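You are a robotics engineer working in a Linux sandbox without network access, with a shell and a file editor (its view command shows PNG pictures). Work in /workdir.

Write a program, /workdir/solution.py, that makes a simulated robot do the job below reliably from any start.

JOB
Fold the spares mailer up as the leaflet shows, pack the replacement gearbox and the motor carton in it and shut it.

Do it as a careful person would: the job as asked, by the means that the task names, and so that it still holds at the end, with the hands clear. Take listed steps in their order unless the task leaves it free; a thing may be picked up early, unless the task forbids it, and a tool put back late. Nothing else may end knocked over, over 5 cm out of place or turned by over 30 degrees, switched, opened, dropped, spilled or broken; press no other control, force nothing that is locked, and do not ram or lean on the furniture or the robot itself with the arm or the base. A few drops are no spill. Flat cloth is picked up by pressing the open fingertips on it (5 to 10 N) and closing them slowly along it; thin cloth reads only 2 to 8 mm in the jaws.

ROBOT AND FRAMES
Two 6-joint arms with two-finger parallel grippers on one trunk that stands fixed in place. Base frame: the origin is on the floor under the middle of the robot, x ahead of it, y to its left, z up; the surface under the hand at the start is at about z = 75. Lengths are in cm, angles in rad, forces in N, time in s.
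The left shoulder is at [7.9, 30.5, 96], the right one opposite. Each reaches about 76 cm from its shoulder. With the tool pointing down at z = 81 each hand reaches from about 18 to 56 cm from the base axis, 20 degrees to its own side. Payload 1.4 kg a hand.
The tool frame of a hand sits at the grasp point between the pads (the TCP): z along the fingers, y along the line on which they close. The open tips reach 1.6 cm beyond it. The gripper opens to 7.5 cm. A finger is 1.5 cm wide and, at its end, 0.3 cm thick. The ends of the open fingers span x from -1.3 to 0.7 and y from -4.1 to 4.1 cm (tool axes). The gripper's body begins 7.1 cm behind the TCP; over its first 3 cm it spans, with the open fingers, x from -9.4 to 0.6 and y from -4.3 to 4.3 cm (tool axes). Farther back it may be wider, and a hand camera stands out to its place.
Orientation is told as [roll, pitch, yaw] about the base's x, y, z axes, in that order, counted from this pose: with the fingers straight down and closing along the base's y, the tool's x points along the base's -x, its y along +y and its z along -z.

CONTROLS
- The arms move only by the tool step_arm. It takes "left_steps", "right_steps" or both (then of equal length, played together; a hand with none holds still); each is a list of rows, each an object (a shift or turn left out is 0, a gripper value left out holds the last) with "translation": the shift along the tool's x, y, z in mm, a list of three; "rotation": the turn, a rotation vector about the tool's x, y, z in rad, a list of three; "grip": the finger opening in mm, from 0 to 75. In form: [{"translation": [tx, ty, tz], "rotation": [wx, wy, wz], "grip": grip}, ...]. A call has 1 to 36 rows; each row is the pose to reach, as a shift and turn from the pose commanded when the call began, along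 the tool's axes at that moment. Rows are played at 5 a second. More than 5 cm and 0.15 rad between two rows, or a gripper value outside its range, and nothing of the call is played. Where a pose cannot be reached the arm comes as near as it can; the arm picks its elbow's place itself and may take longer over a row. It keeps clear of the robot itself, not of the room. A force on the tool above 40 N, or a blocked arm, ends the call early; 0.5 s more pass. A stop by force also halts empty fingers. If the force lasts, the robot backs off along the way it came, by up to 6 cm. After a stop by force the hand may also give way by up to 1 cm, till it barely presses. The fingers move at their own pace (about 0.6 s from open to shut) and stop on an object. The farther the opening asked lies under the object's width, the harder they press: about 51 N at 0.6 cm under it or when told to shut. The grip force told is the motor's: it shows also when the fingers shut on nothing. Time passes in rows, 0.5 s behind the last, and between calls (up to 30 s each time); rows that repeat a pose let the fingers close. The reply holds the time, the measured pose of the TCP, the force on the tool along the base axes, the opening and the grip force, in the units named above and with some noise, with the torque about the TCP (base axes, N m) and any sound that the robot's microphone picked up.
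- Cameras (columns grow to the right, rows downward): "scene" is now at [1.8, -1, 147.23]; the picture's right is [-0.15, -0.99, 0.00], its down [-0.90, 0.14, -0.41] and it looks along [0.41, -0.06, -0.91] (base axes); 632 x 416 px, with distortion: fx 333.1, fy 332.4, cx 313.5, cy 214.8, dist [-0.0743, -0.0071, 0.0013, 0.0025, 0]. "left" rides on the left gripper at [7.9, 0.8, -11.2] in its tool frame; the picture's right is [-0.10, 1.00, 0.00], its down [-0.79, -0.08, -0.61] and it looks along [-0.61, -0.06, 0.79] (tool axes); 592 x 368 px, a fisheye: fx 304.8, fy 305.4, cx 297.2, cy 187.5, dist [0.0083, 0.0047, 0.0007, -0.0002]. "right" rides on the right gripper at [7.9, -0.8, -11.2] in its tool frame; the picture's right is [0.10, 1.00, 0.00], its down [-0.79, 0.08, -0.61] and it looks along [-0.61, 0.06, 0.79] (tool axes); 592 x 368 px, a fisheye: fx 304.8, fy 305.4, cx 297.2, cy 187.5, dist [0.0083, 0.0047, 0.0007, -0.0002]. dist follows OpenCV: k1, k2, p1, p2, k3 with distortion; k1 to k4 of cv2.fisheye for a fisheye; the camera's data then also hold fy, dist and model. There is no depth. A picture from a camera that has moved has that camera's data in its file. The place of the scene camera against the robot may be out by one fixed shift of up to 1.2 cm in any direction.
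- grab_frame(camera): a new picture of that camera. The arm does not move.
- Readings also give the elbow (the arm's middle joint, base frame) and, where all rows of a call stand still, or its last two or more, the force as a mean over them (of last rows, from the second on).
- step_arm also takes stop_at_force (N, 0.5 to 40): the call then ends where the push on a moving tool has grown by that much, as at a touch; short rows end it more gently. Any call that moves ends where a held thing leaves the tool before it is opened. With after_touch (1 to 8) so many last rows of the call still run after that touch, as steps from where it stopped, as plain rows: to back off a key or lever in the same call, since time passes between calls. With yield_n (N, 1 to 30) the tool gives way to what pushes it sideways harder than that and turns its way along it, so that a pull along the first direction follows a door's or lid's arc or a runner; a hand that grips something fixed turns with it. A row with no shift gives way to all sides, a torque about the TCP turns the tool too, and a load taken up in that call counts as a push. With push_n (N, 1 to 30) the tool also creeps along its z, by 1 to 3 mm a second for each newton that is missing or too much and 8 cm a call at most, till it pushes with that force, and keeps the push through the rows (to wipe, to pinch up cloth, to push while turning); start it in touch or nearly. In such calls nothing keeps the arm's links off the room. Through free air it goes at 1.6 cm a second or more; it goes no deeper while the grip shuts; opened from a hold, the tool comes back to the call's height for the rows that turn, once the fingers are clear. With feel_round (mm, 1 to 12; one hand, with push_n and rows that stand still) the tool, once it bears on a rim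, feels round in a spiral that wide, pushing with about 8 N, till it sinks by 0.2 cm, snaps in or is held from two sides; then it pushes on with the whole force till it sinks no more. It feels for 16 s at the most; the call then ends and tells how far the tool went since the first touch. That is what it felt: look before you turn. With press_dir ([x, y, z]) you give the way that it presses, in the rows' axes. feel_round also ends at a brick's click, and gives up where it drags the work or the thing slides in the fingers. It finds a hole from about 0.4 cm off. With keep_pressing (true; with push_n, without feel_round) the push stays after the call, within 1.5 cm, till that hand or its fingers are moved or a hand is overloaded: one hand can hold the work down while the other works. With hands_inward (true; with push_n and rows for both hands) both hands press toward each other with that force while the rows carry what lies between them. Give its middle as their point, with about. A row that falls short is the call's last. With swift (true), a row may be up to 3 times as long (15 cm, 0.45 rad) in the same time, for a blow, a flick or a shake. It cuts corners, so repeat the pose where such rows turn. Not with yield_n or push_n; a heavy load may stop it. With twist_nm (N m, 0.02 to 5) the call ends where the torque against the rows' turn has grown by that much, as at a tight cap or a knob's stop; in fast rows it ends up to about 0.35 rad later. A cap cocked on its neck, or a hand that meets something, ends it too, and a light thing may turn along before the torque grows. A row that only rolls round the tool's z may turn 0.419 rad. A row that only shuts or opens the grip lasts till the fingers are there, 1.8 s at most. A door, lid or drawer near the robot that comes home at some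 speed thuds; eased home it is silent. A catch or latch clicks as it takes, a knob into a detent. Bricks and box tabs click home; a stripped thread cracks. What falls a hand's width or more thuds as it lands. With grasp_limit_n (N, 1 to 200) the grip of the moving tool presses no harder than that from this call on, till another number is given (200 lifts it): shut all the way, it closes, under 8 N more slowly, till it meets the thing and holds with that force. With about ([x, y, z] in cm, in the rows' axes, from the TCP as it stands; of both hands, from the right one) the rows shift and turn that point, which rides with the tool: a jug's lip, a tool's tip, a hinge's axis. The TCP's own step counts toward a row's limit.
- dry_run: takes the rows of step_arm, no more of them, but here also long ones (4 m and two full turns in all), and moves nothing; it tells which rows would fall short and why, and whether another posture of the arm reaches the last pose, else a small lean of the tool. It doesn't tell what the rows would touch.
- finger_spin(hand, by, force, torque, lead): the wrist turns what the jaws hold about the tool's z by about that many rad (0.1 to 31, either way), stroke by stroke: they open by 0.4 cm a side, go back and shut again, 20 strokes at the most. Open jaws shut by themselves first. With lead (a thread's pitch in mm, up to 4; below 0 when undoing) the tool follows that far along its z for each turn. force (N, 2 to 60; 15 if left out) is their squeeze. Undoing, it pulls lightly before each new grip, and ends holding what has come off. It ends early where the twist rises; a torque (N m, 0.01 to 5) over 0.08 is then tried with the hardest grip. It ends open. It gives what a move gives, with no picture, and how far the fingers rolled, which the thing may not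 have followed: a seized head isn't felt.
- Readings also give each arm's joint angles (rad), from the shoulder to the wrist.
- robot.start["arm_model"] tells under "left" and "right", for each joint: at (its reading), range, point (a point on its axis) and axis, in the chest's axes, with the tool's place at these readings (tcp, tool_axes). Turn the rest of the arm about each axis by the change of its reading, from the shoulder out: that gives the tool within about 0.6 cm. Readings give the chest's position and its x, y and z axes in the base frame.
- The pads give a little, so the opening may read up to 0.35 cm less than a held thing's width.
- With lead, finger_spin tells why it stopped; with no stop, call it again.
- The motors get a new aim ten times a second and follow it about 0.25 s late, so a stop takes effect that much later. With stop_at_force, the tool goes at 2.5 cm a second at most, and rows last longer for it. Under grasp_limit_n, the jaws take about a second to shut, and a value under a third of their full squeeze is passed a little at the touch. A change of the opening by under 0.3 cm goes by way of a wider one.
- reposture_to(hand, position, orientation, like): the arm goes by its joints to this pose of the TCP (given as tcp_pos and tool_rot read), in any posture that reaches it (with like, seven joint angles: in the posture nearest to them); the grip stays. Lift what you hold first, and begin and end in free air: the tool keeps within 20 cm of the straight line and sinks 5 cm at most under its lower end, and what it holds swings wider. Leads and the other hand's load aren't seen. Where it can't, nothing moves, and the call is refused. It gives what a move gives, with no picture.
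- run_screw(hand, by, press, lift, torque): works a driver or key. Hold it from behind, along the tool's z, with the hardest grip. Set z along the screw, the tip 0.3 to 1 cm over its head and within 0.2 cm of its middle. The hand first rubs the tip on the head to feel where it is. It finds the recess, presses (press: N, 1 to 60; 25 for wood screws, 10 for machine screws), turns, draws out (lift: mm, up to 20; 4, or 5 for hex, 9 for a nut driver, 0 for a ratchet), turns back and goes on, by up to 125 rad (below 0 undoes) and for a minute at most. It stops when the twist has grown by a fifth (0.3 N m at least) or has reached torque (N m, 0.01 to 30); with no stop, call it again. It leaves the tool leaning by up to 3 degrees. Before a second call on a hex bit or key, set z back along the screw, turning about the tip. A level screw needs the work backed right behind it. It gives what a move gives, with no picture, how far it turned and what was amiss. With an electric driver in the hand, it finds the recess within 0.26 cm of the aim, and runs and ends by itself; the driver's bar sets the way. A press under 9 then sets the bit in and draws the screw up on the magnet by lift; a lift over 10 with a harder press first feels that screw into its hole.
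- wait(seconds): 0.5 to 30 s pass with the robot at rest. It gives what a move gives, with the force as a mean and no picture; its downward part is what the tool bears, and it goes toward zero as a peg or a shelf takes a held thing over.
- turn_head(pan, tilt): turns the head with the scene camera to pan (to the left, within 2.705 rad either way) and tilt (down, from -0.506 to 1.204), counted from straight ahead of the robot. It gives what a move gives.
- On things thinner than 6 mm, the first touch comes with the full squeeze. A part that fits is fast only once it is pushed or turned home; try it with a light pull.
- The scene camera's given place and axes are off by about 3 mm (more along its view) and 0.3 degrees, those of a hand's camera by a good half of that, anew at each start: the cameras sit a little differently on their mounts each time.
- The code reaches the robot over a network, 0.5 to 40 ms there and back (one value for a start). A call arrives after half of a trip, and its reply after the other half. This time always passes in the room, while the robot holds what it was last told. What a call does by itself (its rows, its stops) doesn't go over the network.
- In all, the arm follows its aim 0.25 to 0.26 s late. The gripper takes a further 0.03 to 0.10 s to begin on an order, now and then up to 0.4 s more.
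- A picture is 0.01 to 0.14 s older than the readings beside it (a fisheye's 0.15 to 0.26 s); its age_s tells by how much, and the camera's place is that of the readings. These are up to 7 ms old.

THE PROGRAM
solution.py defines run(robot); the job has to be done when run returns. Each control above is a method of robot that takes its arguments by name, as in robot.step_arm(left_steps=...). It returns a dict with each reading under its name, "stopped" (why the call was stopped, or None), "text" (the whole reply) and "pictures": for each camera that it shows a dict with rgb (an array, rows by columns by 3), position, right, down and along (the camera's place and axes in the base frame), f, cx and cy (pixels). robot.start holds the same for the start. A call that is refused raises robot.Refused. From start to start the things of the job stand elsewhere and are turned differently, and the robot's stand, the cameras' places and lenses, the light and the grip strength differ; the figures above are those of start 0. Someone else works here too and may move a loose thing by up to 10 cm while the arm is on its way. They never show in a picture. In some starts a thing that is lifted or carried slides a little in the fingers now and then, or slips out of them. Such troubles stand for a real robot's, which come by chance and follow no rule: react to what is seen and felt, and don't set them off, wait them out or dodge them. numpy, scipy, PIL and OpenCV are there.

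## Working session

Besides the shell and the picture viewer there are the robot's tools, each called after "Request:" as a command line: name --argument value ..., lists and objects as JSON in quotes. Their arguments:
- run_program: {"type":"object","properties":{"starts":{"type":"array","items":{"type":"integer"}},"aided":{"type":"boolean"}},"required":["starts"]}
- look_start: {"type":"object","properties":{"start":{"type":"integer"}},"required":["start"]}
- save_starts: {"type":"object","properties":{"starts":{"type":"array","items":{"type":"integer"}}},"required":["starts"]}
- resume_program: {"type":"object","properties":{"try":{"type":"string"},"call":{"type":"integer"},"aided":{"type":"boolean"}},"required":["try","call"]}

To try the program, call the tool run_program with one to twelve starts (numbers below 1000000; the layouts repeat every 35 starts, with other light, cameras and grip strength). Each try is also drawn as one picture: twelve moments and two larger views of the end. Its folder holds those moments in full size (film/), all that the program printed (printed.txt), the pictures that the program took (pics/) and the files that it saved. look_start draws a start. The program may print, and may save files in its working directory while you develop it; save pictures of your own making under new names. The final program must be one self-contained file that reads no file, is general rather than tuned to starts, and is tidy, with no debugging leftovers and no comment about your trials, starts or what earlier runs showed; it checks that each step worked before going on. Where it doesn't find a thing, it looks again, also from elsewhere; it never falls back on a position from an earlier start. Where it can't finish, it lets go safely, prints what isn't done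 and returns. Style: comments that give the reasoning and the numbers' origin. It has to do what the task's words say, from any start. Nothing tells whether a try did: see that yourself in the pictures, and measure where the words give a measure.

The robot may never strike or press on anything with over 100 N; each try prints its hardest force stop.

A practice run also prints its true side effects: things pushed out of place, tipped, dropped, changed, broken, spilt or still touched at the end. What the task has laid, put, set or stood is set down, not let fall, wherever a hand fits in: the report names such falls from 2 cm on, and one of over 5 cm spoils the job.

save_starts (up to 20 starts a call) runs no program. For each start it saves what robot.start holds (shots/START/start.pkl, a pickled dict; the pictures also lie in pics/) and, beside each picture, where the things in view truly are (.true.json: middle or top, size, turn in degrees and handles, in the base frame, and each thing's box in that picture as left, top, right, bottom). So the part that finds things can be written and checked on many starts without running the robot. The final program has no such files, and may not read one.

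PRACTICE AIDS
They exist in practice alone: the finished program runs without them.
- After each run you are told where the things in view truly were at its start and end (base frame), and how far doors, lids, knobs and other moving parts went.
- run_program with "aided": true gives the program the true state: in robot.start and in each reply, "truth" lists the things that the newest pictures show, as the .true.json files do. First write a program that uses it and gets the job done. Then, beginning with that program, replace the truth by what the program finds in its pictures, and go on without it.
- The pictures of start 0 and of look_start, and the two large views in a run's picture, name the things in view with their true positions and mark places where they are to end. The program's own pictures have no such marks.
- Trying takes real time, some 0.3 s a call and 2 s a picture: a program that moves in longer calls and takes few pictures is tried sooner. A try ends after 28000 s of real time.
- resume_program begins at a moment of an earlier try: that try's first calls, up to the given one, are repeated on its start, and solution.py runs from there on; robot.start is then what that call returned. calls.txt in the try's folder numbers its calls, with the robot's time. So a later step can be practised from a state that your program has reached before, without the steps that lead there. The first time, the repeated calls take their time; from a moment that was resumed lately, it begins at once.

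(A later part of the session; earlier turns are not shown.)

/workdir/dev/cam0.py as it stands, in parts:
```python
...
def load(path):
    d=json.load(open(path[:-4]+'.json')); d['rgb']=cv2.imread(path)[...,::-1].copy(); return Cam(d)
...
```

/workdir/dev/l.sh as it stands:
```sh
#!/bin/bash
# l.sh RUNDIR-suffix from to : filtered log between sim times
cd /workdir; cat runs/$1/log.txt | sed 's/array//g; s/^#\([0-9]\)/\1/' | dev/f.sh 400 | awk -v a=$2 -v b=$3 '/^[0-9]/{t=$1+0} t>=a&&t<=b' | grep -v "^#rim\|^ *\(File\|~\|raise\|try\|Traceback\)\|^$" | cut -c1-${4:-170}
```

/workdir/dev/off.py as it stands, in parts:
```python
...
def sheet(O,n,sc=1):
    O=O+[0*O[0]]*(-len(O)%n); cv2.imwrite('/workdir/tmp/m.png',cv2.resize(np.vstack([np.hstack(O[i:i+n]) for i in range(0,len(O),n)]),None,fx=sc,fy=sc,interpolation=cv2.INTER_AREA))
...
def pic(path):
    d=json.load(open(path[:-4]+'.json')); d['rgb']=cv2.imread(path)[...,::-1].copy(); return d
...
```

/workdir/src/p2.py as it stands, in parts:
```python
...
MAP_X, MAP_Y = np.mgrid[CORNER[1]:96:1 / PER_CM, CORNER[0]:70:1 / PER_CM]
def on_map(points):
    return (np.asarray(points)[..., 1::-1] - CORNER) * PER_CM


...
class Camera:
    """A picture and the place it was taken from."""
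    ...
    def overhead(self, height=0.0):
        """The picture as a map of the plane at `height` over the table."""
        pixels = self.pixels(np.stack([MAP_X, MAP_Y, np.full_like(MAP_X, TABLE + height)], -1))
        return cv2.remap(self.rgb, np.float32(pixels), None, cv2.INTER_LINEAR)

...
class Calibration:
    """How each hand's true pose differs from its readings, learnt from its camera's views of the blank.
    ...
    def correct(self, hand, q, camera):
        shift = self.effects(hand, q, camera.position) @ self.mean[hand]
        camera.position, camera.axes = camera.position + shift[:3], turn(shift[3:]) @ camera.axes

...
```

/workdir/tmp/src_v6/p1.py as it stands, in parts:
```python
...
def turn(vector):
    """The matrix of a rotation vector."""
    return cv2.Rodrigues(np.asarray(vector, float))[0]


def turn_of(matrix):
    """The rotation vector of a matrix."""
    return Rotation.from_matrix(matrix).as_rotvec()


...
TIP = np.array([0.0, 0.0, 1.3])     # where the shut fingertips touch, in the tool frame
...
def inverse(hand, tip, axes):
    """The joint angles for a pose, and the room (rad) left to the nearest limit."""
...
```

View /workdir/tmp/m.png

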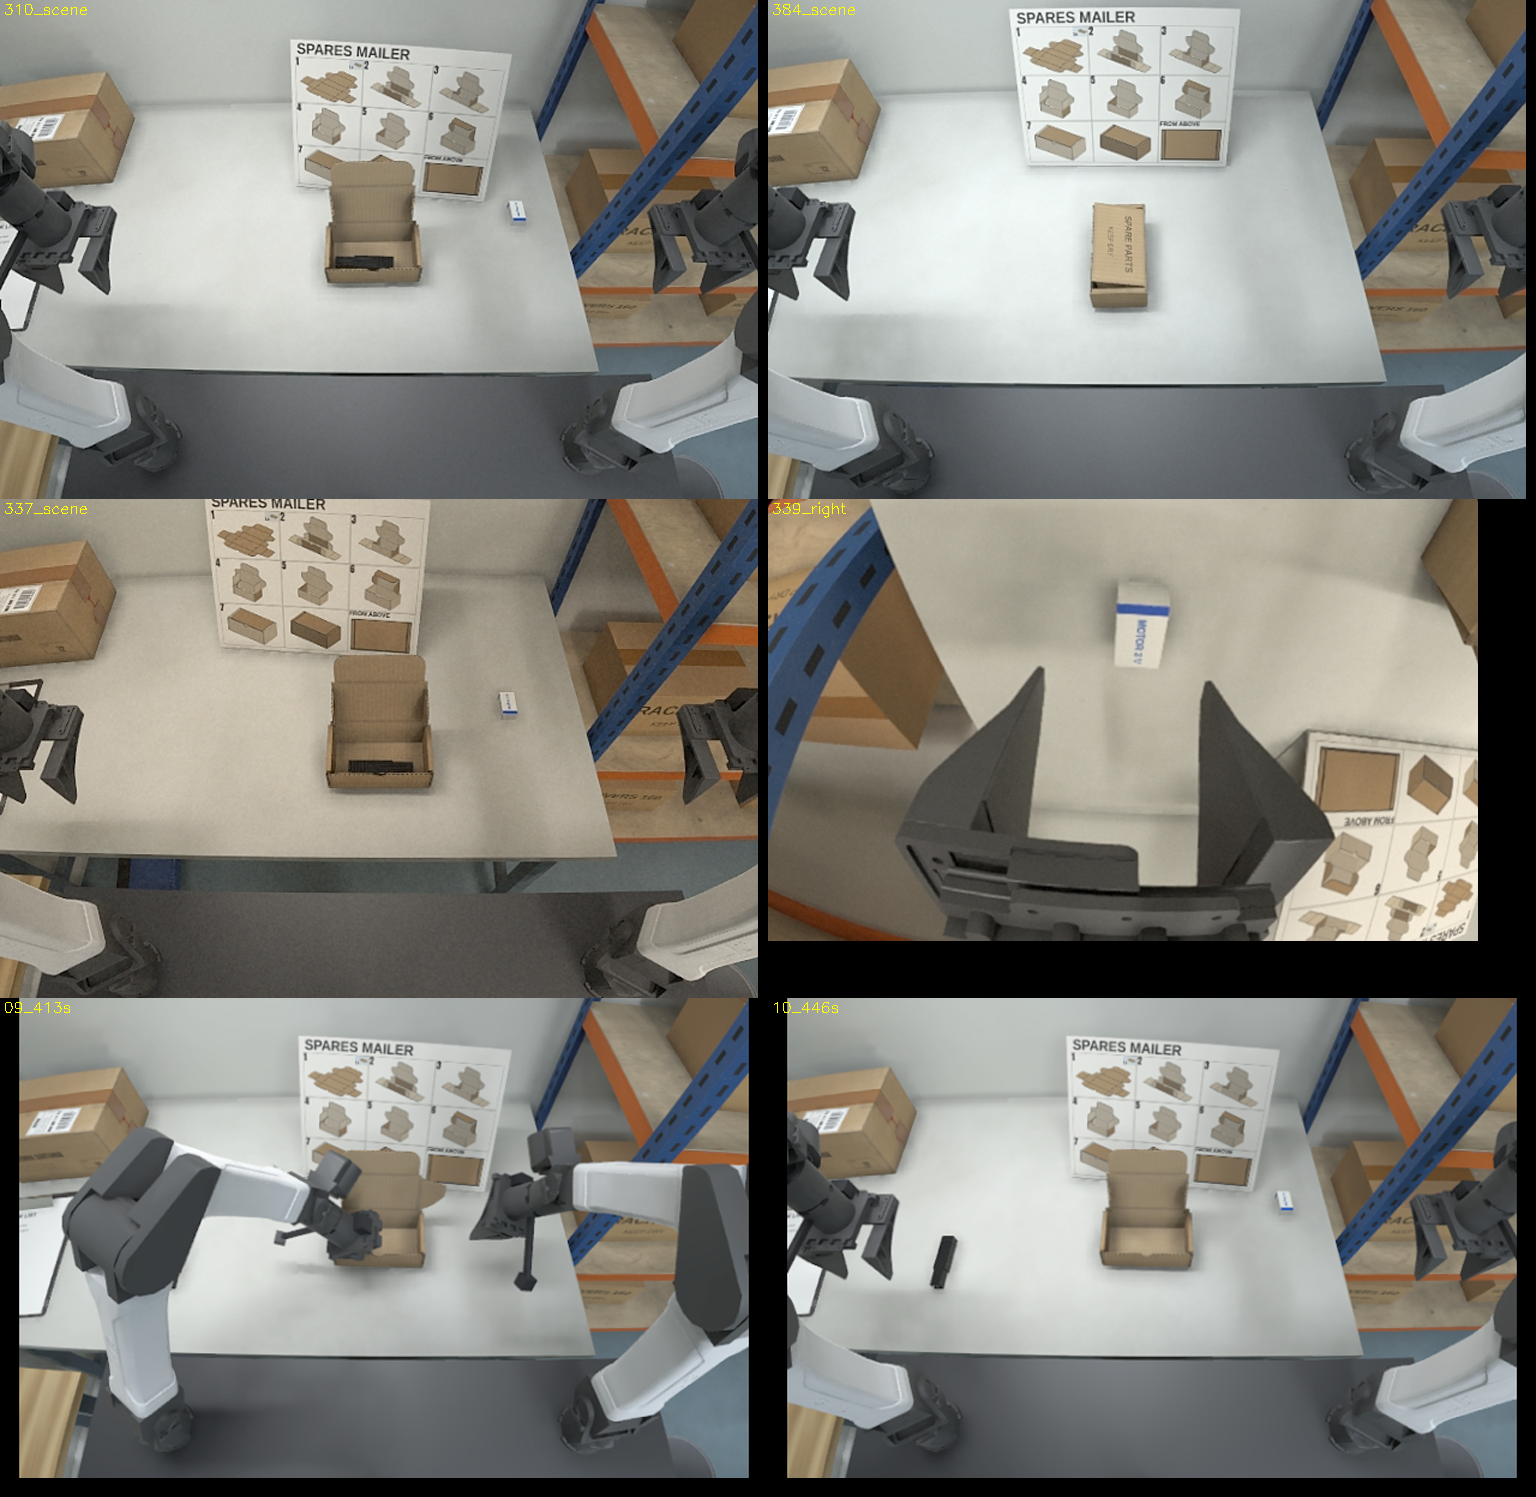

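```bash
cd /workdir && cat > tmp/post.py <<'E'
exec(open('/workdir/dev/off.py').read())
def rays(c,mask):
    v,u=np.nonzero(mask); L=c.lens; K=np.array([[L['f'],0,L['cx']],[0,L['fy'],L['cy']],[0,0,1.]]); p=np.float32(np.c_[u,v])[:,None]
    n=cv2.fisheye.undistortPoints(p,K,np.array(L['dist'])) if L['model']=='fisheye' else cv2.undistortPoints(p,K,np.array(L['dist']))
    return np.c_[n[:,0],np.ones(len(n))]@c.axes.T
def bear(c):
    r=c.rgb; m=(r[...,2]>1.7*r[...,0]+8)&(r[...,2]>1.3*r[...,1]); m=cv2.morphologyEx(np.uint8(m),cv2.MORPH_OPEN,np.ones((3,3)))
    n,l,s,_=cv2.connectedComponentsWithStats(m)
    if n<2: return None
    k=1+s[1:,4].argmax(); d=rays(c,l==k); return np.degrees(np.percentile(np.arctan2(d[:,1],d[:,0]),[1,99])),s[k,4]
for f in ('runs/053_start33/pics/337_scene.png','runs/053_start33/pics/339_right.png','runs/053_start18/pics/310_scene.png','runs/053_start7/pics/384_scene.png'):
    c=Camera(pic(f)); print(f,c.position,bear(c))
import glob
for k in range(35):
    o={}
    for f in glob.glob(f'shots/{k}/pics/*.true.json'):
        d=json.load(open(f)); d=d['things'] if isinstance(d,dict) else d
        o.update({x['name']:x['centre'][:2]+[x.get('yaw')] for x in d if 'centre' in x and x['name'] in('clipboard','packing box','motor carton','spares mailer')})
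    d=pickle.load(open(f'shots/{k}/start.pkl','rb')); c=Camera(d['pictures']['scene']); 
    off=np.array(o['clipboard'][:2])-[35.5,71] if 'clipboard' in o else np.array(o['packing box'][:2])-[-17,63] if 'packing box' in o else None
    print(k,off,bear(c),o.get('motor carton'),o.get('spares mailer')[2],d['right_tcp_pos'])
E
python3 tmp/post.py; grep -h "station" runs/053_start{33,18,7}/log.txt | cut -c1-60
```

```text
runs/053_start33/pics/337_scene.png [  2.58  -0.   147.83] (array([-45.29, -41.91]), np.int32(2778))
runs/053_start33/pics/339_right.png [ 39.08 -26.82  91.74] (array([-64.68, -53.08]), np.int32(7469))
runs/053_start18/pics/310_scene.png [  2.58   0.01 147.84] (array([-47.94, -43.63]), np.int32(5906))
runs/053_start7/pics/384_scene.png [  2.56  -0.01 147.82] (array([-48.18, -43.87]), np.int32(5672))
0 None (array([-53.51, -49.83]), np.int32(1181)) [33.6, -43.9, -156.0] 154.0 [33.28, -29.25, 98.84]
1 [20. 10.] (array([-40.98, -37.47]), np.int32(5804)) [53.3, -35.0, 53.0] -93.0 [27.46, -44.46, 96.01]
2 None (array([-50.19, -46.53]), np.int32(2698)) [50.8, -25.0, 167.0] -12.0 [25.01, -47.94, 98.14]
3 [20.  0.] (array([-44.24, -41.11]), np.int32(1837)) [56.8, -23.5, -128.0] -86.0 [24.38, -48.67, 99.74]
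4 None (array([-38.55, -34.95]), np.int32(2280)) [57.0, -23.5, 174.0] -99.0 [29.93, -39.89, 95.94]
5 None (array([-43.89, -40.51]), np.int32(4192)) [49.5, -35.0, -99.0] -53.0 [26.28, -46.91, 96.26]
6 None (array([-50.46, -47.29]), np.int32(2684)) [41.7, -31.9, -96.0] -65.0 [30.24, -14.21, 96.26]
7 None (array([-49.  , -44.88]), np.int32(1126)) [32.4, -18.2, 41.0] -25.0 [32.12, -8.25, 96.23]
8 None (array([-55.07, -51.42]), np.int32(1196)) [26.4, -35.1, -43.0] 18.0 [29.51, -15.74, 102.91]
9 None (array([-51.23, -47.33]), np.int32(1790)) [39.2, -35.6, 145.0] -8.0 [33.01, -21.72, 96.26]
10 [20. 10.] (array([-39.7 , -36.23]), np.int32(3704)) [62.4, -22.6, 107.0] -95.0 [27.33, -44.21, 99.74]
11 [20.  0.] (array([-46.62, -43.46]), np.int32(3192)) [61.3, -41.2, 12.0] -139.0 [24.94, -48.34, 96.19]
12 None (array([-50.53, -46.72]), np.int32(971)) [24.6, -21.1, -100.0] -80.0 [30.89, -12.52, 96.25]
13 None (array([-54.51, -50.6 ]), np.int32(1366)) [20.6, -37.5, 146.0] 166.0 [31.48, -23.67, 96.25]
14 [15.  5.] (array([-45.97, -42.52]), np.int32(1381)) [53.1, -19.2, -107.0] 55.0 [28.78, -42.7, 101.16]
15 None (array([-32.19, -31.02]), np.int32(396)) [38.9, -39.8, -100.0] 146.0 [24.84, -10.75, 101.37]
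16 None (array([-46.65, -44.77]), np.int32(532)) [32.5, -15.9, -170.0] -162.0 [32.43, -8.54, 96.22]
17 None (array([-55.  , -51.42]), np.int32(843)) [34.1, -44.3, 36.0] -147.0 [31.32, -23.45, 96.3]
18 None (array([-48.23, -43.91]), np.int32(1535)) [33.8, -30.8, 41.0] 84.0 [31.12, -12.01, 96.25]
19 None (array([-48.68, -44.78]), np.int32(4257)) [48.6, -37.1, -33.0] 24.0 [19.8, -52.24, 101.02]
20 None (array([-49.65, -46.01]), np.int32(1217)) [47.4, -35.4, -173.0] -132.0 [30.79, -12.86, 96.23]
21 None (array([-45.52, -41.71]), np.int32(922)) [44.7, -31.2, 62.0] 152.0 [31.5, -10.97, 96.28]
22 None (array([-40.79, -36.92]), np.int32(3645)) [44.6, -25.8, 116.0] 140.0 [29.52, -40.73, 95.89]
23 None (array([-56.95, -53.15]), np.int32(861)) [30.3, -37.8, -33.0] -113.0 [26.18, -29.55, 96.22]
24 [10.  0.] (array([-50.08, -46.71]), np.int32(2220)) [53.0, -25.1, 6.0] -107.0 [25.24, -47.65, 100.83]
25 [10.  5.] (array([-50.4 , -46.67]), np.int32(2115)) [59.4, -18.1, -113.0] -110.0 [27.26, -45.15, 98.53]
26 None (array([-53.26, -49.57]), np.int32(2385)) [34.7, -42.1, 3.0] 55.0 [31.06, -30.31, 101.2]
27 None (array([-59.11, -55.53]), np.int32(4641)) [41.9, -48.2, -166.0] -174.0 [15.77, -54.71, 96.2]
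28 None (array([-53.09, -49.56]), np.int32(1082)) [45.4, -34.4, 125.0] -64.0 [33.27, -21.27, 99.2]
29 None (array([-51.58, -48.19]), np.int32(2824)) [50.5, -46.1, 72.0] -121.0 [17.05, -53.45, 99.75]
30 None (array([-46.36, -42.66]), np.int32(2320)) [31.5, -11.8, -51.0] -20.0 [28.5, -42.47, 95.94]
31 None (array([-40.48, -36.81]), np.int32(2873)) [41.4, -9.5, 146.0] -134.0 [30.59, -38.94, 96.03]
32 None (array([-46.57, -42.74]), np.int32(2307)) [39.6, -17.4, -36.0] -124.0 [29.04, -41.77, 96.1]
33 None (array([-45.83, -42.25]), np.int32(707)) [29.8, -10.0, -40.0] -82.0 [32.02, -9.41, 96.16]
34 None (array([-49.97, -46.33]), np.int32(976)) [31.0, -39.9, 43.0] -145.0 [32.68, -22.27, 96.28]
16.1 station [42.3  0.   6.3] depth [26.5 68. ] {'gearbox': 
34.6 station [42.3  0.   6.3] depth [26.5 68. ] {'gearbox': 
52.5 station [42.3  0.   6.3] depth [26.8 68. ] {'gearbox': 
16.1 station [35.  0.  0.] depth [20.8 59.5] {'gearbox': arr
34.7 station [35.  0.  0.] depth [20.8 59.5] {'gearbox': arr
56.0 station [35.  0.  0.] depth [20.8 59.5] {'gearbox': arr
16.5 station [41.8  0.   6.3] depth [21.8 66.2] {'gearbox': 
29.1 station [41.8  0.   6.3] depth [21.8 66.2] {'gearbox': 
49.5 station [41.8  0.   6.3] depth [21.8 66.2] {'gearbox': 
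```

```bash
cd /workdir && cat > tmp/post2.py <<'E'
exec(open('/workdir/tmp/post.py').read().split("for f in ('runs")[0])
O=[]
for k in range(35):
    d=pickle.load(open(f'shots/{k}/start.pkl','rb')); c=Camera(d['pictures']['scene']); im=np.uint8(c.overhead()[...,::-1]).copy()
    for y in range(-60,-20,10): cv2.line(im,tuple(np.int32(on_map([0,y]))),tuple(np.int32(on_map([96,y]))),(0,255,0) if y!=-40 else (0,0,255),1)
    for x in range(20,70,10): cv2.line(im,tuple(np.int32(on_map([x,-66]))),tuple(np.int32(on_map([x,-15]))),(0,255,0) if x!=40 else (0,0,255),1)
    im=im[40:340,:200][::-1,::-1].copy(); cv2.putText(im,str(k),(2,16),0,.6,(255,0,255),2); O.append(im)
sheet(O,9,.9)
E
python3 tmp/post2.py
```

```text
(no output)
```

View /workdir/tmp/m.png

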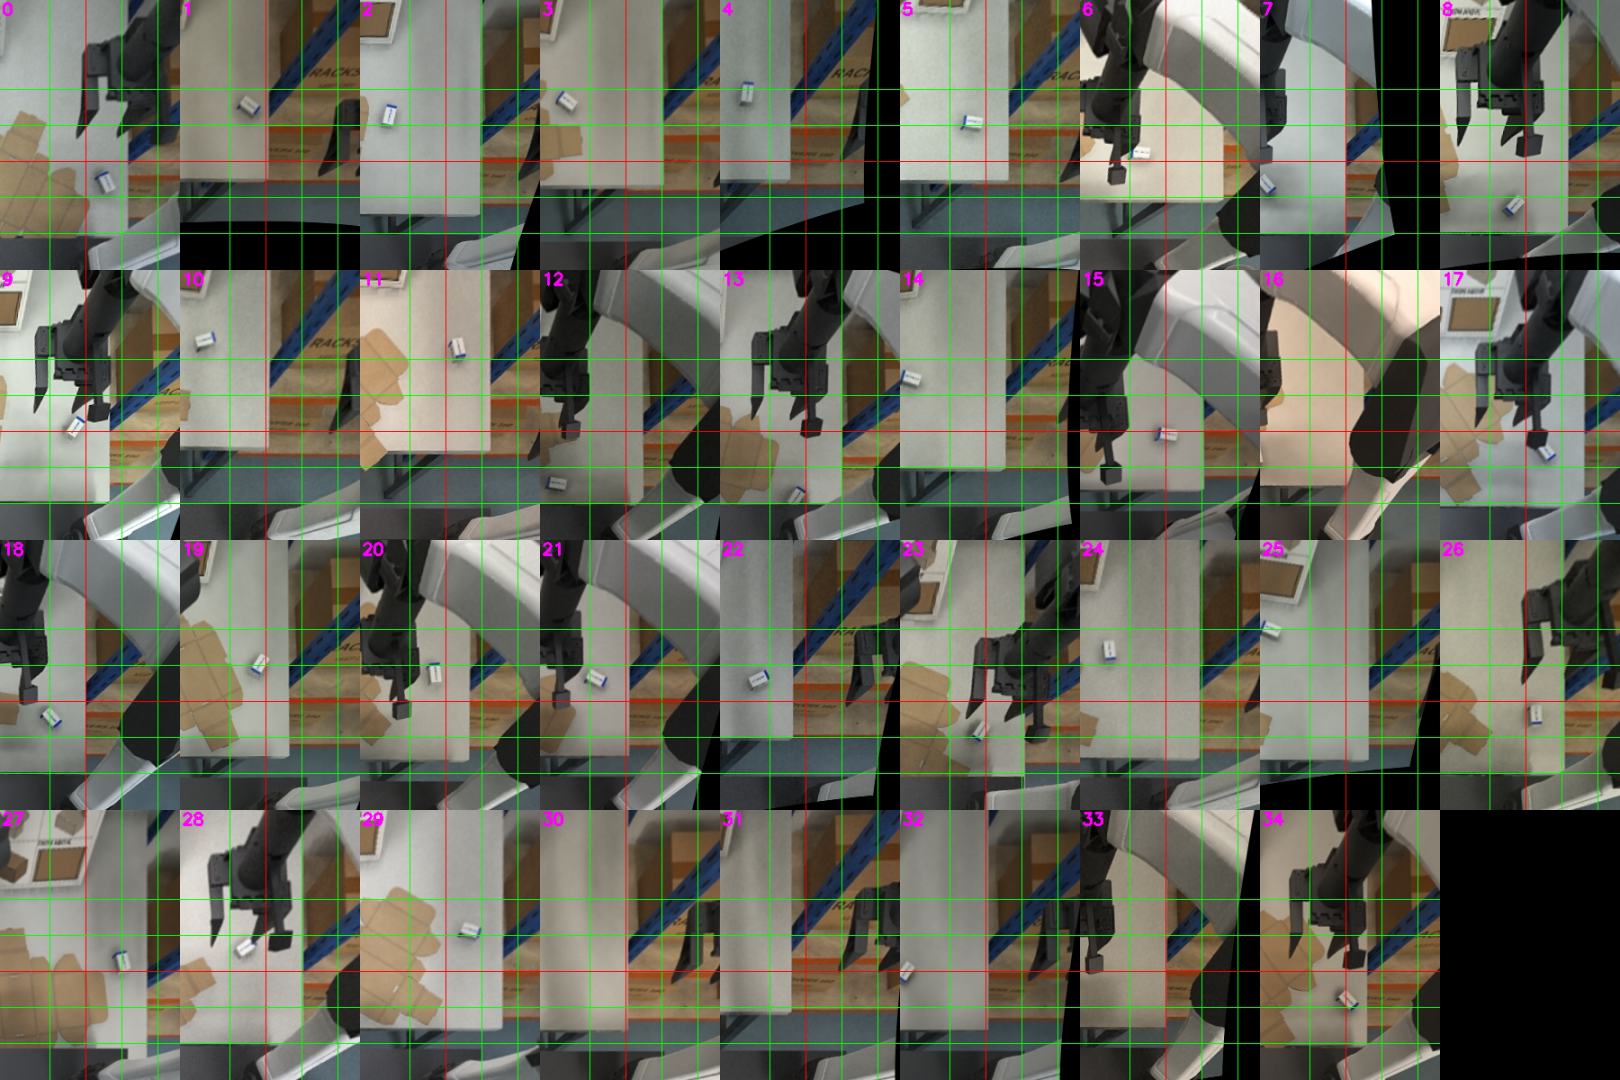

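```bash
cd /workdir && cat > tmp/post3.py <<'E'
exec(open('/workdir/tmp/post.py').read().split("for f in ('runs")[0])
M=np.array([[.10,1,0],[-.79,.08,-.61],[-.61,.06,.79]]).T; M=turn(turn_of(M))
for s in (33,7,18,22,10,27):
    run=f'runs/053_start{s}'; R=pickle.load(open(run+'/rec.pkl','rb')); C=Calibration(); C.mean=R[-1]['mean']
    L=[]
    c=Camera(pic(sorted(glob.glob(run+'/pics/*_scene.png'))[1])); b=bear(c); L.append((c.position[:2],b[0])); head=c
    r=c.overhead(); m=(r[...,2]>1.7*r[...,0]+8)&(r[...,2]>1.3*r[...,1]); m=cv2.morphologyEx(np.uint8(m),cv2.MORPH_OPEN,np.ones((5,5)))>0
    print(s,'corner',MAP_X[m].min(),MAP_Y[m].max(),'head',b[0])
    for f in sorted(glob.glob(run+'/pics/*_right.png')):
        c=Camera(pic(f)); ax=c.axes@M.T; tip=c.position+ax@(TIP-[7.9,-.8,-11.2]); C.correct('right',inverse('right',tip,ax)[0],c); b2=bear(c)
        if b2 and b2[1]>2500:
            a1,a2=np.radians(b[0].mean()),np.radians(b2[0].mean()); t=np.linalg.solve([[np.cos(a1),-np.cos(a2)],[np.sin(a1),-np.sin(a2)]],c.position[:2]-head.position[:2])
            print('  ',f[-13:],c.position,b2[0],b2[1],'post',head.position[:2]+t[0]*np.array([np.cos(a1),np.sin(a1)]),'width',round(t[1]*np.radians(np.ptp(b2[0])),1),round(t[0]*np.radians(np.ptp(b[0])),1))
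E
python3 tmp/post3.py; grep -n "geom" dev/rep.py | cut -c1-220 | head -20; sed -n 283,286p runs/053_start18/calls.txt | cut -c1-400
```

```text
33 corner 45.25 -40.75 head [-45.3  -42.03]
   000_right.png [ 25.32  -9.82 107.2 ] [-56.14 -50.34] 2593 post [ 56.23 -51.21] width 5.2 4.2
   098_right.png [ 33.07 -26.01  93.89] [-50.5 -40.6] 3820 post [ 80.48 -74.35] width 11.7 6.2
   339_right.png [ 40.32 -26.18  91.78] [-63.33 -51.73] 7469 post [ 56.29 -51.26] width 6.0 4.2
7 corner 40.0 -40.5 head [-48.2  -43.87]
   084_right.png [ 33.76 -25.98  93.79] [-60.   -48.36] 4331 post [ 52.01 -51.28] width 6.3 5.4
   331_right.png [ 19.95 -35.4   91.72] [-24.82 -16.98] 3394 post [ 46.46 -45.53] width 3.9 4.8
18 corner 40.25 -40.25 head [-47.94 -43.63]
   000_right.png [ 24.29 -12.36 107.5 ] [-58.58 -51.76] 3920 post [ 48.58 -47.26] width 5.1 5.0
   038_right.png [ 23.39 -39.44  91.02] [-19.17 -10.37] 9212 post [ 47.03 -45.68] width 3.8 4.8
   076_right.png [ 29.38 -25.62  93.64] [-53.01 -42.47] 4242 post [ 55.59 -54.47] width 7.2 5.7
22 corner 19.75 43.5 head [-39.92 -35.94]
   000_right.png [ 22.64 -41.86 107.92] [-4.6   1.83] 3300 post [ 57.34 -42.7 ] width 3.9 4.8
   021_right.png [ 36.42 -12.76  91.82] [-58.49 -50.83] 3314 post [ 58.01 -43.22] width 5.0 4.9
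   024_right.png [ 39.91 -16.91  91.78] [-60.27 -51.36] 5245 post [ 57.51 -42.83] width 4.9 4.8
   026_right.png [ 38.05 -13.54  91.43] [-60.09 -52.12] 3789 post [ 57.97 -43.19] width 5.0 4.9
   058_right.png [ 34.06 -25.96  93.99] [-40.07 -30.2 ] 8013 post [ 52.63 -39.03] width 3.9 4.4
   061_right.png [ 28.   -12.02  89.05] [-49.12 -42.46] 6459 post [ 59.39 -44.29] width 5.2 5.0
   068_right.png [ 28.49 -15.47  84.55] [-46.17 -38.99] 4210 post [ 62.45 -46.68] width 5.8 5.3
   301_right.png [ 40.92 -27.22  91.91] [-48.46 -35.78] 18772 post [ 62.43 -46.66] width 6.4 5.3
10 corner 23.75 41.25 head [-39.85 -36.42]
   000_right.png [ 21.79 -44.38 111.35] [-6.75 -1.31] 2824 post [ 62.77 -47.27] width 3.9 4.6
   038_right.png [ 34.48 -26.28  93.81] [-39.7  -31.84] 4855 post [ 53.32 -39.85] width 3.2 3.9
   041_right.png [ 28.68 -12.64  88.8 ] [-47.63 -41.87] 5679 post [ 66.83 -50.46] width 5.4 4.9
   048_right.png [ 28.97 -15.74  84.53] [-45.18 -39.11] 3279 post [ 70.68 -53.48] width 6.0 5.2
27 corner 41.0 -58.0 head [-38.05 -36.79]
   000_right.png [  8.61 -55.62 106.91] [-16.62  -9.94] 3226 post [105.01 -78.37] width 11.6 2.8
   290_right.png [ 28.14 -55.18  91.97] [-38.76 -26.19] 13317 post [ 305.23 -231.55] width 72.0 8.4
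37:            return f'<geom name="{n}" type="mesh" mesh="{n}" {at} '+(f'mass="{mass}"' if mass else 'density="180"')+'/>'
68:<default><geom solref="{soft[0]} 1" solimp="{soft[1]} {soft[2]} 0.001"/><joint solreflimit="0.004 1" solimplimit="0.98 0.995 0.001"/></default><asset>{"".join(meshes)}</asset>
69:<worldbody><geom name="table" type="box" size="0.4 1 0.05" pos="{edge/100+.4} 0 0.7" contype="8" conaffinity="7" priority="1" friction="{mu[1]}"/>{W}</worldbody><equality>{eq}</equality><actuator>{act}</actuator></muj
74:            g+=[m.geom(g[0]).bodyid[0],[(np.array(e[:3]),list(v)) for e,v in F.items()]]
107:                ct=m.geom_contype[d.contact.geom]; 
283 469.7 s reposture_to
284 470.4 s reposture_to
285 472.4 s step_arm
286 473.1 s reposture_to
```

```bash
cd /workdir && sed -n 28,70p dev/rep.py | cut -c1-330; for s in 0 13 14 22 27 4; do echo == $s; dev/l.sh 053_start$s 380 600 150 | grep -A9 " in: L" | grep " in:\|@\|open" | head -3;  dev/l.sh 053_start$s 380 600 150 | grep -A4 " in: R" | grep " in:\|@\|open"; done
```

```text
class Refused(Exception): pass
class Rep:
    Refused=Refused
    def __init__(s,pose=(38,0,-90),mu=(0.6,0.45,0.5),My=1.35,edge=20,items=((45,30,0),(45,-30,0)),seed=0,err=0,var=0,lim={},soft=(0.004,0.95,0.99)):
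        s.geo=[]; meshes=[]; s.rng=np.random.default_rng(seed)
        def G(V,kind,col,mass=None):
            n=f'g{len(s.geo)}'; V=np.array(V,float); s.geo.append([n,V,col])
            meshes.append(f'<mesh name="{n}" vertex="{" ".join(f"{v:.5f}" for v in V.ravel()/100)}"/>')
            at={'card':f'contype="1" conaffinity="15" friction="{mu[2]}"','left':f'contype="2" conaffinity="13" priority="2" condim="4" friction="{mu[0]} 0.002"','right':f'contype="4" conaffinity="11" priority="2" condim="4" friction="{mu[0]} 0.002"'}[kind]
            return f'<geom name="{n}" type="mesh" mesh="{n}" {at} '+(f'mass="{mass}"' if mass else 'density="180"')+'/>'
        f=lambda v:' '.join(f'{x/100:.5f}' for x in v)
        def slab(P,o,col): return G([(x-o[0],y-o[1],z) for x,y in P for z in (-TH/2,TH/2)],'card',col)
        def kids(par,o):
            t=''
            for n,p,c,a,L,polys in PAN:
                if p!=par: continue
                col=(90,150,230) if 'ear' in n else (130,200,160) if 'wing' in n or 'tuck' in n else (110,165,205)
                t+=f'<body name="{n}" pos="{f([c[0]-o[0],c[1]-o[1],0])}"><joint name="{n}" axis="{a[0]} {a[1]} 0" range="-1.5 {np.radians(lim.get(n,170 if n in ('front wall','back wall') else 170))}" armature="1e-5" damping="{L*3e-4}" frictionloss="{0.075*L/100}" solimpfriction="0.99 0.999 0.001" solreffriction="0.004 1"/>'+''.j
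            return t
        W=f'<body name="base" pos="{f([pose[0],pose[1],75+TH/2])}" euler="0 0 {np.radians(pose[2])}"><joint type="free" armature="1e-5"/>'+slab(rect(-8.83,8.83,-4.65,4.65),(0,0),(95,145,185))+kids('base',(0,0))+'</body>'
        for n,p,z,m,c in (('replacement gearbox',items[0],(11.4,2.6,2.1),.08,(30,30,30)),('motor carton',items[1],(5.2,2.8,2.0),.03,(250,220,200))):
            W+=f'<body name="{n}" pos="{f([p[0],p[1],75.3+z[2]/2])}" euler="0 0 {np.radians(p[2])}"><freejoint/>'+G(box(*[k*v/2 for v in z for k in (-1,1)]),'card',c,m)+'</body>'
        act='';eq=''
        for h,sg in (('left',1),('right',-1)):
            D=(120,70,70) if sg>0 else (70,70,120); Wh=(220,220,220)
            J=lambda i,ax,ref=0:f'<joint name="{h}{i}" axis="{ax}" ref="{ref}" armature="{[.03,.03,.03,.01,.01,.01][i]}" damping="{[7,7,7,1.2,1.2,1.0][i]}" frictionloss="{[.4,.5,.4,.09,.1,.05][i]}" solimpfriction="0.99 0.999 0.001"/>'
            fg=''
            for k in (1,-1):
                sec=[(1.3,-.4,.75,0,.2),(-1.6,-3.1,.8,.05,.55),(-5.2,-7.5,.8,.3,2.1),(-7,-7.5,.8,.37,2.3)]
                S=[[(x,k*y,z) for x in (a,b) for y in (c,d)] for z,a,b,c,d in sec]
                fg+=f'<body gravcomp="1"><joint name="{h}f{k}" type="slide" axis="0 {k} 0" range="0 0.0375" armature="0.5" damping="60"/>'+''.join(G(S[i]+S[i+1],h,D,.02) for i in range(3))+G([(x,k*y,z) for z,xs in ((1.2,(-.35,.7)),(-1.6,(-2,.7))) for x in xs for y in (-.02,.1)],h,D,.001).replace(f'friction="{mu[0]}','friction="1
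            W+=(f'<body pos="{f([6,30*sg,96])}" gravcomp="1">{J(0,f"0 0 {-sg}")}'+G(cyl((0,0,-6),(0,0,2),4),h,Wh,1)+
              f'<body pos="0.02 0 0" gravcomp="1">{J(1,"0 1 0")}'+G(cyl((0,0,0),(0,0,26.4),3.5),h,Wh,1.4)+
              f'<body pos="0 0 0.264" gravcomp="1">{J(2,"0 1 0",np.pi/2)}'+G(cyl((0,0,6),(24.5,0,6),3.2),h,Wh,1)+
              f'<body pos="0.245 0 0.06" gravcomp="1">{J(3,"0 1 0",np.pi/2)}'+G(cyl((0,-3.5,0),(0,3.5,0),3),h,D,.3)+G(cyl((2,0,-7.4),(8,0,-7.4),3),h,D,.2)+
              f'<body pos="0 0 -0.074" gravcomp="1">{J(4,f"{sg} 0 0",np.pi/2)}{J(5,f"0 0 {sg}")}'+G(cyl((0,0,3),(0,0,-7),3),h,D,.4)+
              f'<body name="{h}tool" pos="-0.044 0 -0.1663" quat="0 0 1 0" gravcomp="1">'+G(box(-9.4,.6,-4.6,4.6,-10.1,-7.1),h,D,.5)+G(cyl((0,.8*sg,-9.5),(7.9,.8*sg,-12.5),.8),h,D,.01)+G(box(6.8,9.8,.8*sg-1.4,.8*sg+1.4,-13.5,-10.5),h,(40,40,40),.03)+fg+'</body>'*6)
            act+=''.join(f'<position joint="{h}{i}" kp="{k}"/>' for i,k in enumerate([80,80,80,10,10,10]))+f'<position name="{h}g" joint="{h}f1" kp="34000" forcerange="-102 102"/>'
            eq+=f'<joint joint1="{h}f1" joint2="{h}f-1" solref="0.004 1" solimp="0.99 0.999 0.001"/>'
        s.m=mujoco.MjModel.from_xml_string(f'''<mujoco><compiler angle="radian"/><option timestep="0.001" integrator="implicitfast" cone="elliptic" impratio="100" noslip_iterations="0"><flag multiccd="enable"/></option>
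<default><geom solref="{soft[0]} 1" solimp="{soft[1]} {soft[2]} 0.001"/><joint solreflimit="0.004 1" solimplimit="0.98 0.995 0.001"/></default><asset>{"".join(meshes)}</asset>
<worldbody><geom name="table" type="box" size="0.4 1 0.05" pos="{edge/100+.4} 0 0.7" contype="8" conaffinity="7" priority="1" friction="{mu[1]}"/>{W}</worldbody><equality>{eq}</equality><actuator>{act}</actuator></mujoco>''')
        m=s.m; s.d=d=mujoco.MjData(m); s.edge=edge
== 0
427.7 in: L 0.1 1.6 1.1 F -1 0 -1 w2.50 | 
429.1 open: L -0.1 1.4 1.1 F 0 0 0 w3.51 | 
   @ replacement gearbox [41.5, 0.9, 76.3] -93.0 0
449.9 in: R -0.2 -2.2 1.5 F -1 0 -2 w2.71 | 
451.0 open: R -0.2 -2.2 1.5 F -1 0 -2 w3.51 | 
   @ replacement gearbox [40.7, 1.2, 76.3] -101.0 0
   @ motor carton [45.0, 0.1, 76.3] -97.0 0
== 13
421.9 in: L 0.1 1.7 1. F 0 0 0 w2.52 | 
423.0 open: L 0. 1.7 0.9 F 0 0 0 w3.50 | M 42.5 1.5 -92
   @ replacement gearbox [41.2, 2.0, 76.3] -94.0 0
443.4 in: R -0. -2.2 1.4 F 0 0 -1 w2.69 | 
444.5 open: R -0. -2.2 1.4 F 0 0 -2 w3.50 | 
   @ replacement gearbox [40.2, 2.2, 76.3] -101.0 0
   @ motor carton [44.7, 1.2, 76.3] -99.0 0
== 14
449.9 in: L 0.2 1.5 1.3 F -1 0 -2 w2.52 | 
451.0 open: L 0.1 1.5 1.3 F 0 0 -2 w3.50 | M 41.7 -0.8 -86
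   @ replacement gearbox [40.4, -0.8, 76.3] -88.0 0
472.5 in: R -0.3 -2.5 1.6 F 0 0 -2 w2.69 | 
473.6 open: R -0.2 -2.4 1.6 F 0 0 -2 w3.50 | 
   @ replacement gearbox [39.2, -0.7, 76.3] -94.0 0
   @ motor carton [43.7, -0.6, 76.3] -95.0 0
== 22
449.8 in: L -0.1 1.5 1.2 F 0 0 -1 w2.50 | 
450.9 open: L -0.1 1.5 1.2 F 0 0 -1 w3.51 | 
   @ replacement gearbox [40.8, 1.7, 76.3] 87.0 0
472.3 in: R -0.2 -2.1 1.4 F 0 0 -2 w2.71 | 
473.4 open: R -0.3 -2.2 1.4 F 0 0 -2 w3.51 | 
   @ replacement gearbox [40.0, 1.9, 76.3] 80.0 0
   @ motor carton [44.3, 1.2, 76.3] -97.0 0
== 27
431.4 in: L 0.2 1.7 1.2 F 0 0 -1 w2.51 | 
432.6 open: L 0. 1.5 1.1 F 0 0 0 w3.51 | M 42.7 -0.1 -88
   @ replacement gearbox [41.5, 0.6, 76.3] 90.0 0
452.8 in: R -0.2 -2.3 1.7 F -1 -1 -3 w2.72 | 
453.9 open: R -0.2 -2.4 1.7 F -1 0 -3 w3.51 | 
   @ replacement gearbox [40.8, 0.8, 76.3] 83.0 0
   @ motor carton [44.8, -0.3, 76.3] -95.0 0
== 4
449.9 in: L -0.1 1.7 1.1 F 0 0 -1 w2.51 | 
451.0 open: L -0.2 1.7 1.1 F 0 0 -1 w3.53 | M 42.2 1.4 -88
   @ replacement gearbox [40.6, 0.8, 76.3] -91.0 0
472.9 in: R 0. -2.1 1.5 F -1 -1 -3 w2.70 | 
474.0 open: R -0.1 -2.4 1.6 F -1 0 -2 w3.50 | 
   @ motor carton [44.4, 1.5, 76.3] -94.0 0
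```

```bash
cd /workdir && for s in 10 14 22 7 33; do echo == $s; dev/l.sh 053_start$s 0 600 250 | grep -B1 -A1 "   !.*\(stop\|reach\)" | grep -v "^--" | head -9; done; for s in 0 13 14 22 27 4; do  grep " shut:\| squeeze:" runs/053_start$s/log.txt | cut -c1-110; done; cat runs/053*/log.txt | grep "   !" | sed 's/.*! [0-9.]* //; s/[0-9][0-9.]*/N/g' | cut -c1-150 | sort | uniq -c | sort -rn | head
```

```text
== 10
#right lean 5 spot [ 4 12  0]
   ! 34.0 ['stopped in row 16 (right hand): the force on the tool passed its limit at 40 N (the readings are from after the stop); the commanded pose is now the measured one']
37.0 slide: L 8.1 -2. 0.5 F 0 0 -9 R 12. 4. 0.2 F 0 0 -8 | 
240.0 trace: R 7.9 0.2 2.5 F 1 0 -3 w2.42 | rfe=89 ri=68
   ! 241.9 ['stopped in row 6 (right hand): the held thing left the tool; the commanded pose is now the measured one']
245.5 close: R 8.4 0.2 2.7 F 0 1 1 w0.97 | rt=78 ri=103
== 14
206.9 pin: L 16.8 -7.5 2.2 F 0 1 0 R 3.6 4.9 3.8 F -1 0 -12 w0.24 | 
   ! 208.0 ['stopped in row 3 (right hand): the force on the tool passed its limit at 40 N (the readings are from after the stop); the commanded pose is now the measured one']
211.6 crank -3 3.8 0.8: L 12.2 -4.9 1.6 F -1 1 0 | lbe=18
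272.2 trace: L 8. 0.2 2.6 F 2 0 -2 w2.42 | li=65
   ! 273.9 ['stopped in row 6 (left hand): the held thing left the tool; the commanded pose is now the measured one']
278.0 close: L 8.5 0.1 2.7 F 0 1 1 w0.91 | lfe=90 lt=70 li=111
== 22
#right lean 5 spot [-6 16  0]
   ! 40.6 ['stopped in row 17 (left hand): the force on the tool passed its limit at 40 N (the readings are from after the stop); the commanded pose is now the measured one']
43.7 slide: L 3.8 4.2 -0.2 F 0 0 -6 R 16. -6. 0.5 F 0 0 -9 | 
258.6 trace: R 7.9 0.1 2.6 F 1 0 -2 w2.42 | rfe=89 rbe=90 ri=67
   ! 260.2 ['stopped in row 6 (right hand): the held thing left the tool; the commanded pose is now the measured one']
263.7 close: R 8.4 0.1 2.7 F 0 1 1 w0.94 | rt=73 ri=107
369.5 trace: L 8.1 0.4 2.3 F 0 0 -2 w2.39 | li=77
   ! 371.0 ['stopped in row 5 (left hand): the held thing left the tool; the commanded pose is now the measured one']
374.8 close: L 8.8 0.3 2.3 F -1 1 1 w0.97 | lt=74 li=107
== 7
41.7 down: R 35.1 -7.1 0.8 F 0 0 -1 w2.70 | 
   ! 45.0 ['the right forearm leant on something, up to 14 N', 'stopped in row 4 (right hand): the arm was blocked; the commanded pose is now the measured one']
   ! 49.5 ['the right forearm leant on something, up to 21 N']
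57.1 slid: L 12. 10.9 0.3 F -3 3 -8 R 6.7 -4.5 0.4 F -2 -3 -8 | M 41.4 -0.2 -7
   ! 61.0 ['the right forearm leant on something, up to 35 N', 'stopped in row 11 (right hand): the arm was blocked; the commanded pose is now the measured one']
   ! 65.2 ['the right forearm leant on something, up to 16 N']
71.3 slid: L 14.5 6.7 0.3 F -2 3 -8 R 8.3 -4.8 0.4 F 0 -3 -8 | M 41.1 -0.6 -2
   ! 75.4 ['the right forearm leant on something, up to 10 N', 'stopped in row 11 (right hand): the force on the tool passed its limit at 40 N (the readings are from after the stop); the commanded pose is now the measured one']
   ! 79.8 ['the right forearm leant on something, up to 14 N']
== 33
#right lean 5 spot [ 8 -6  0]
   ! 56.9 ['stopped in row 17 (right hand): the force on the tool passed its limit at 40 N (the readings are from after the stop); the commanded pose is now the measured one']
59.9 slide: L 5.8 -8. 0.8 F 0 0 -10 R 8.1 6.1 0.3 F 0 0 -8 | 
294.1 trace: L 7.9 0.1 2.5 F 2 0 -2 w2.44 | li=66
   ! 295.7 ['stopped in row 6 (left hand): the held thing left the tool; the commanded pose is now the measured one']
299.2 close: L 8.5 0.1 2.6 F 0 1 2 w0.94 | lfe=89 lt=73 li=107
405.1 down: R 8.3 0.5 2.1 F 0 0 -12 w0.92 | rt=78 ri=102
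   ! 406.8 ['heard: click', 'stopped in row 6 (right hand): the held thing left the tool; the commanded pose is now the measured one']
411.0 down: R 8.6 1.4 0.5 F 2 3 -10 w0.94 | M 42.0 -1.4 -92
525.2 shut: L[ 7.6 -0.2  4. ]F[-1.6 -0.1 -0.5]w0.00 R[2.5 0.1 4.8]F[ -1.   -0.1 -11.2]w6.97 | M[41.9, 3.7, 75.
528.0 squeeze: L[ 5.1 -0.1  4.2]F[-9.3 -0.5 -1.8]w0.00 R[1.  0.2 4.9]F[-5.6 -0.2 -8.5]w6.97 | M[41.8, 3.0, 75.
518.2 shut: L[ 7.6 -0.2  3.9]F[-1.  -0.3 -0. ]w0.00 R[ 2.1 -0.1  4.7]F[ -0.3  -0.2 -10.6]w7.03 | M[41.6, 5.4, 
521.0 squeeze: L[ 5.1 -0.2  3.9]F[-9.2 -0.4 -0.9]w0.00 R[ 0.6 -0.   4.9]F[-4.7 -0.1 -7.7]w7.03 | M[41.6, 5.1, 
547.4 shut: L[ 7.8 -0.1  3.9]F[-2.3 -0.4 -1. ]w0.00 R[2.2 0.1 4.8]F[ -0.6  -0.3 -11. ]w7.00 | M[41.7, 3.6, 75.
550.1 squeeze: L[ 5.  -0.1  4.2]F[-9.  -0.3 -1.7]w0.00 R[1.  0.1 4.9]F[-5.  -0.2 -8.2]w7.03 | M[41.7, 3.0, 75.
548.1 shut: L[ 7.7 -0.1  4. ]F[-1.8 -0.4 -0.8]w0.00 R[ 2.2 -0.   4.8]F[ -1.   -0.3 -11.1]w6.97 | M[41.5, 3.8, 
550.8 squeeze: L[ 5.2 -0.   4.1]F[-10.2  -0.9  -2. ]w0.00 R[1.  0.1 4.9]F[-5.2 -0.  -8.3]w6.97 | M[41.5, 3.3, 
527.7 shut: L[ 7.6 -0.1  3.9]F[-0.7  0.1 -0.4]w0.00 R[2.3 0.3 4.6]F[ -0.4  -0.3 -10.4]w6.99 | M[41.2, 2.3, 75.
530.7 squeeze: L[ 4.9 -0.   4.2]F[-7.9 -0.3 -1.3]w0.00 R[1.1 0.4 4.7]F[-5.6 -0.6 -8.2]w6.99 | M[41.0, 1.6, 75.
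547.7 shut: L[ 7.5 -0.3  3.9]F[-1.4 -0.1 -0.4]w0.00 R[ 2.1 -0.1  5.3]F[ -0.9  -0.1 -12.1]w6.97 | M[41.7, 3.5, 
550.4 squeeze: L[ 4.9 -0.1  4.1]F[-8.4 -0.4 -1.4]w0.00 R[ 0.9 -0.1  5.3]F[-5.9 -0.2 -9.5]w6.97 | M[41.7, 3.3, 
     18 ['heard: click']
      8 ['stopped in row N (right hand): the held thing left the tool; the commanded pose is now the measured one']
      7 ['stopped in row N (left hand): the held thing left the tool; the commanded pose is now the measured one']
      5 ['the right forearm leant on something, up to N N']
      4 ['the right forearm leant on something, up to N N', 'stopped in row N (right hand): the arm was blocked; the commanded pose is now the measured one']
      4 ['the right forearm leant on something, up to N N', 'hardest press of base, trunk or arm so far: N N']
      3 ['stopped in row N (right hand): the force on the tool passed its limit at N N (the readings are from after the stop); the commanded pose is now the m
      3 ['left hand out of reach, approached as far as the arm can: row N (row N: joint N at its end (N is at the shoulder); short by N cm and N rad)']
      2 ['the right forearm leant on something, up to N N', 'hardest press of base, trunk or arm so far: N N', 'stopped in row N (right hand): the arm was blo
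      1 ['the right forearm leant on something, up to N N', 'stopped in row N (right hand): the force on the tool passed its limit at N N (the readings are fr
```

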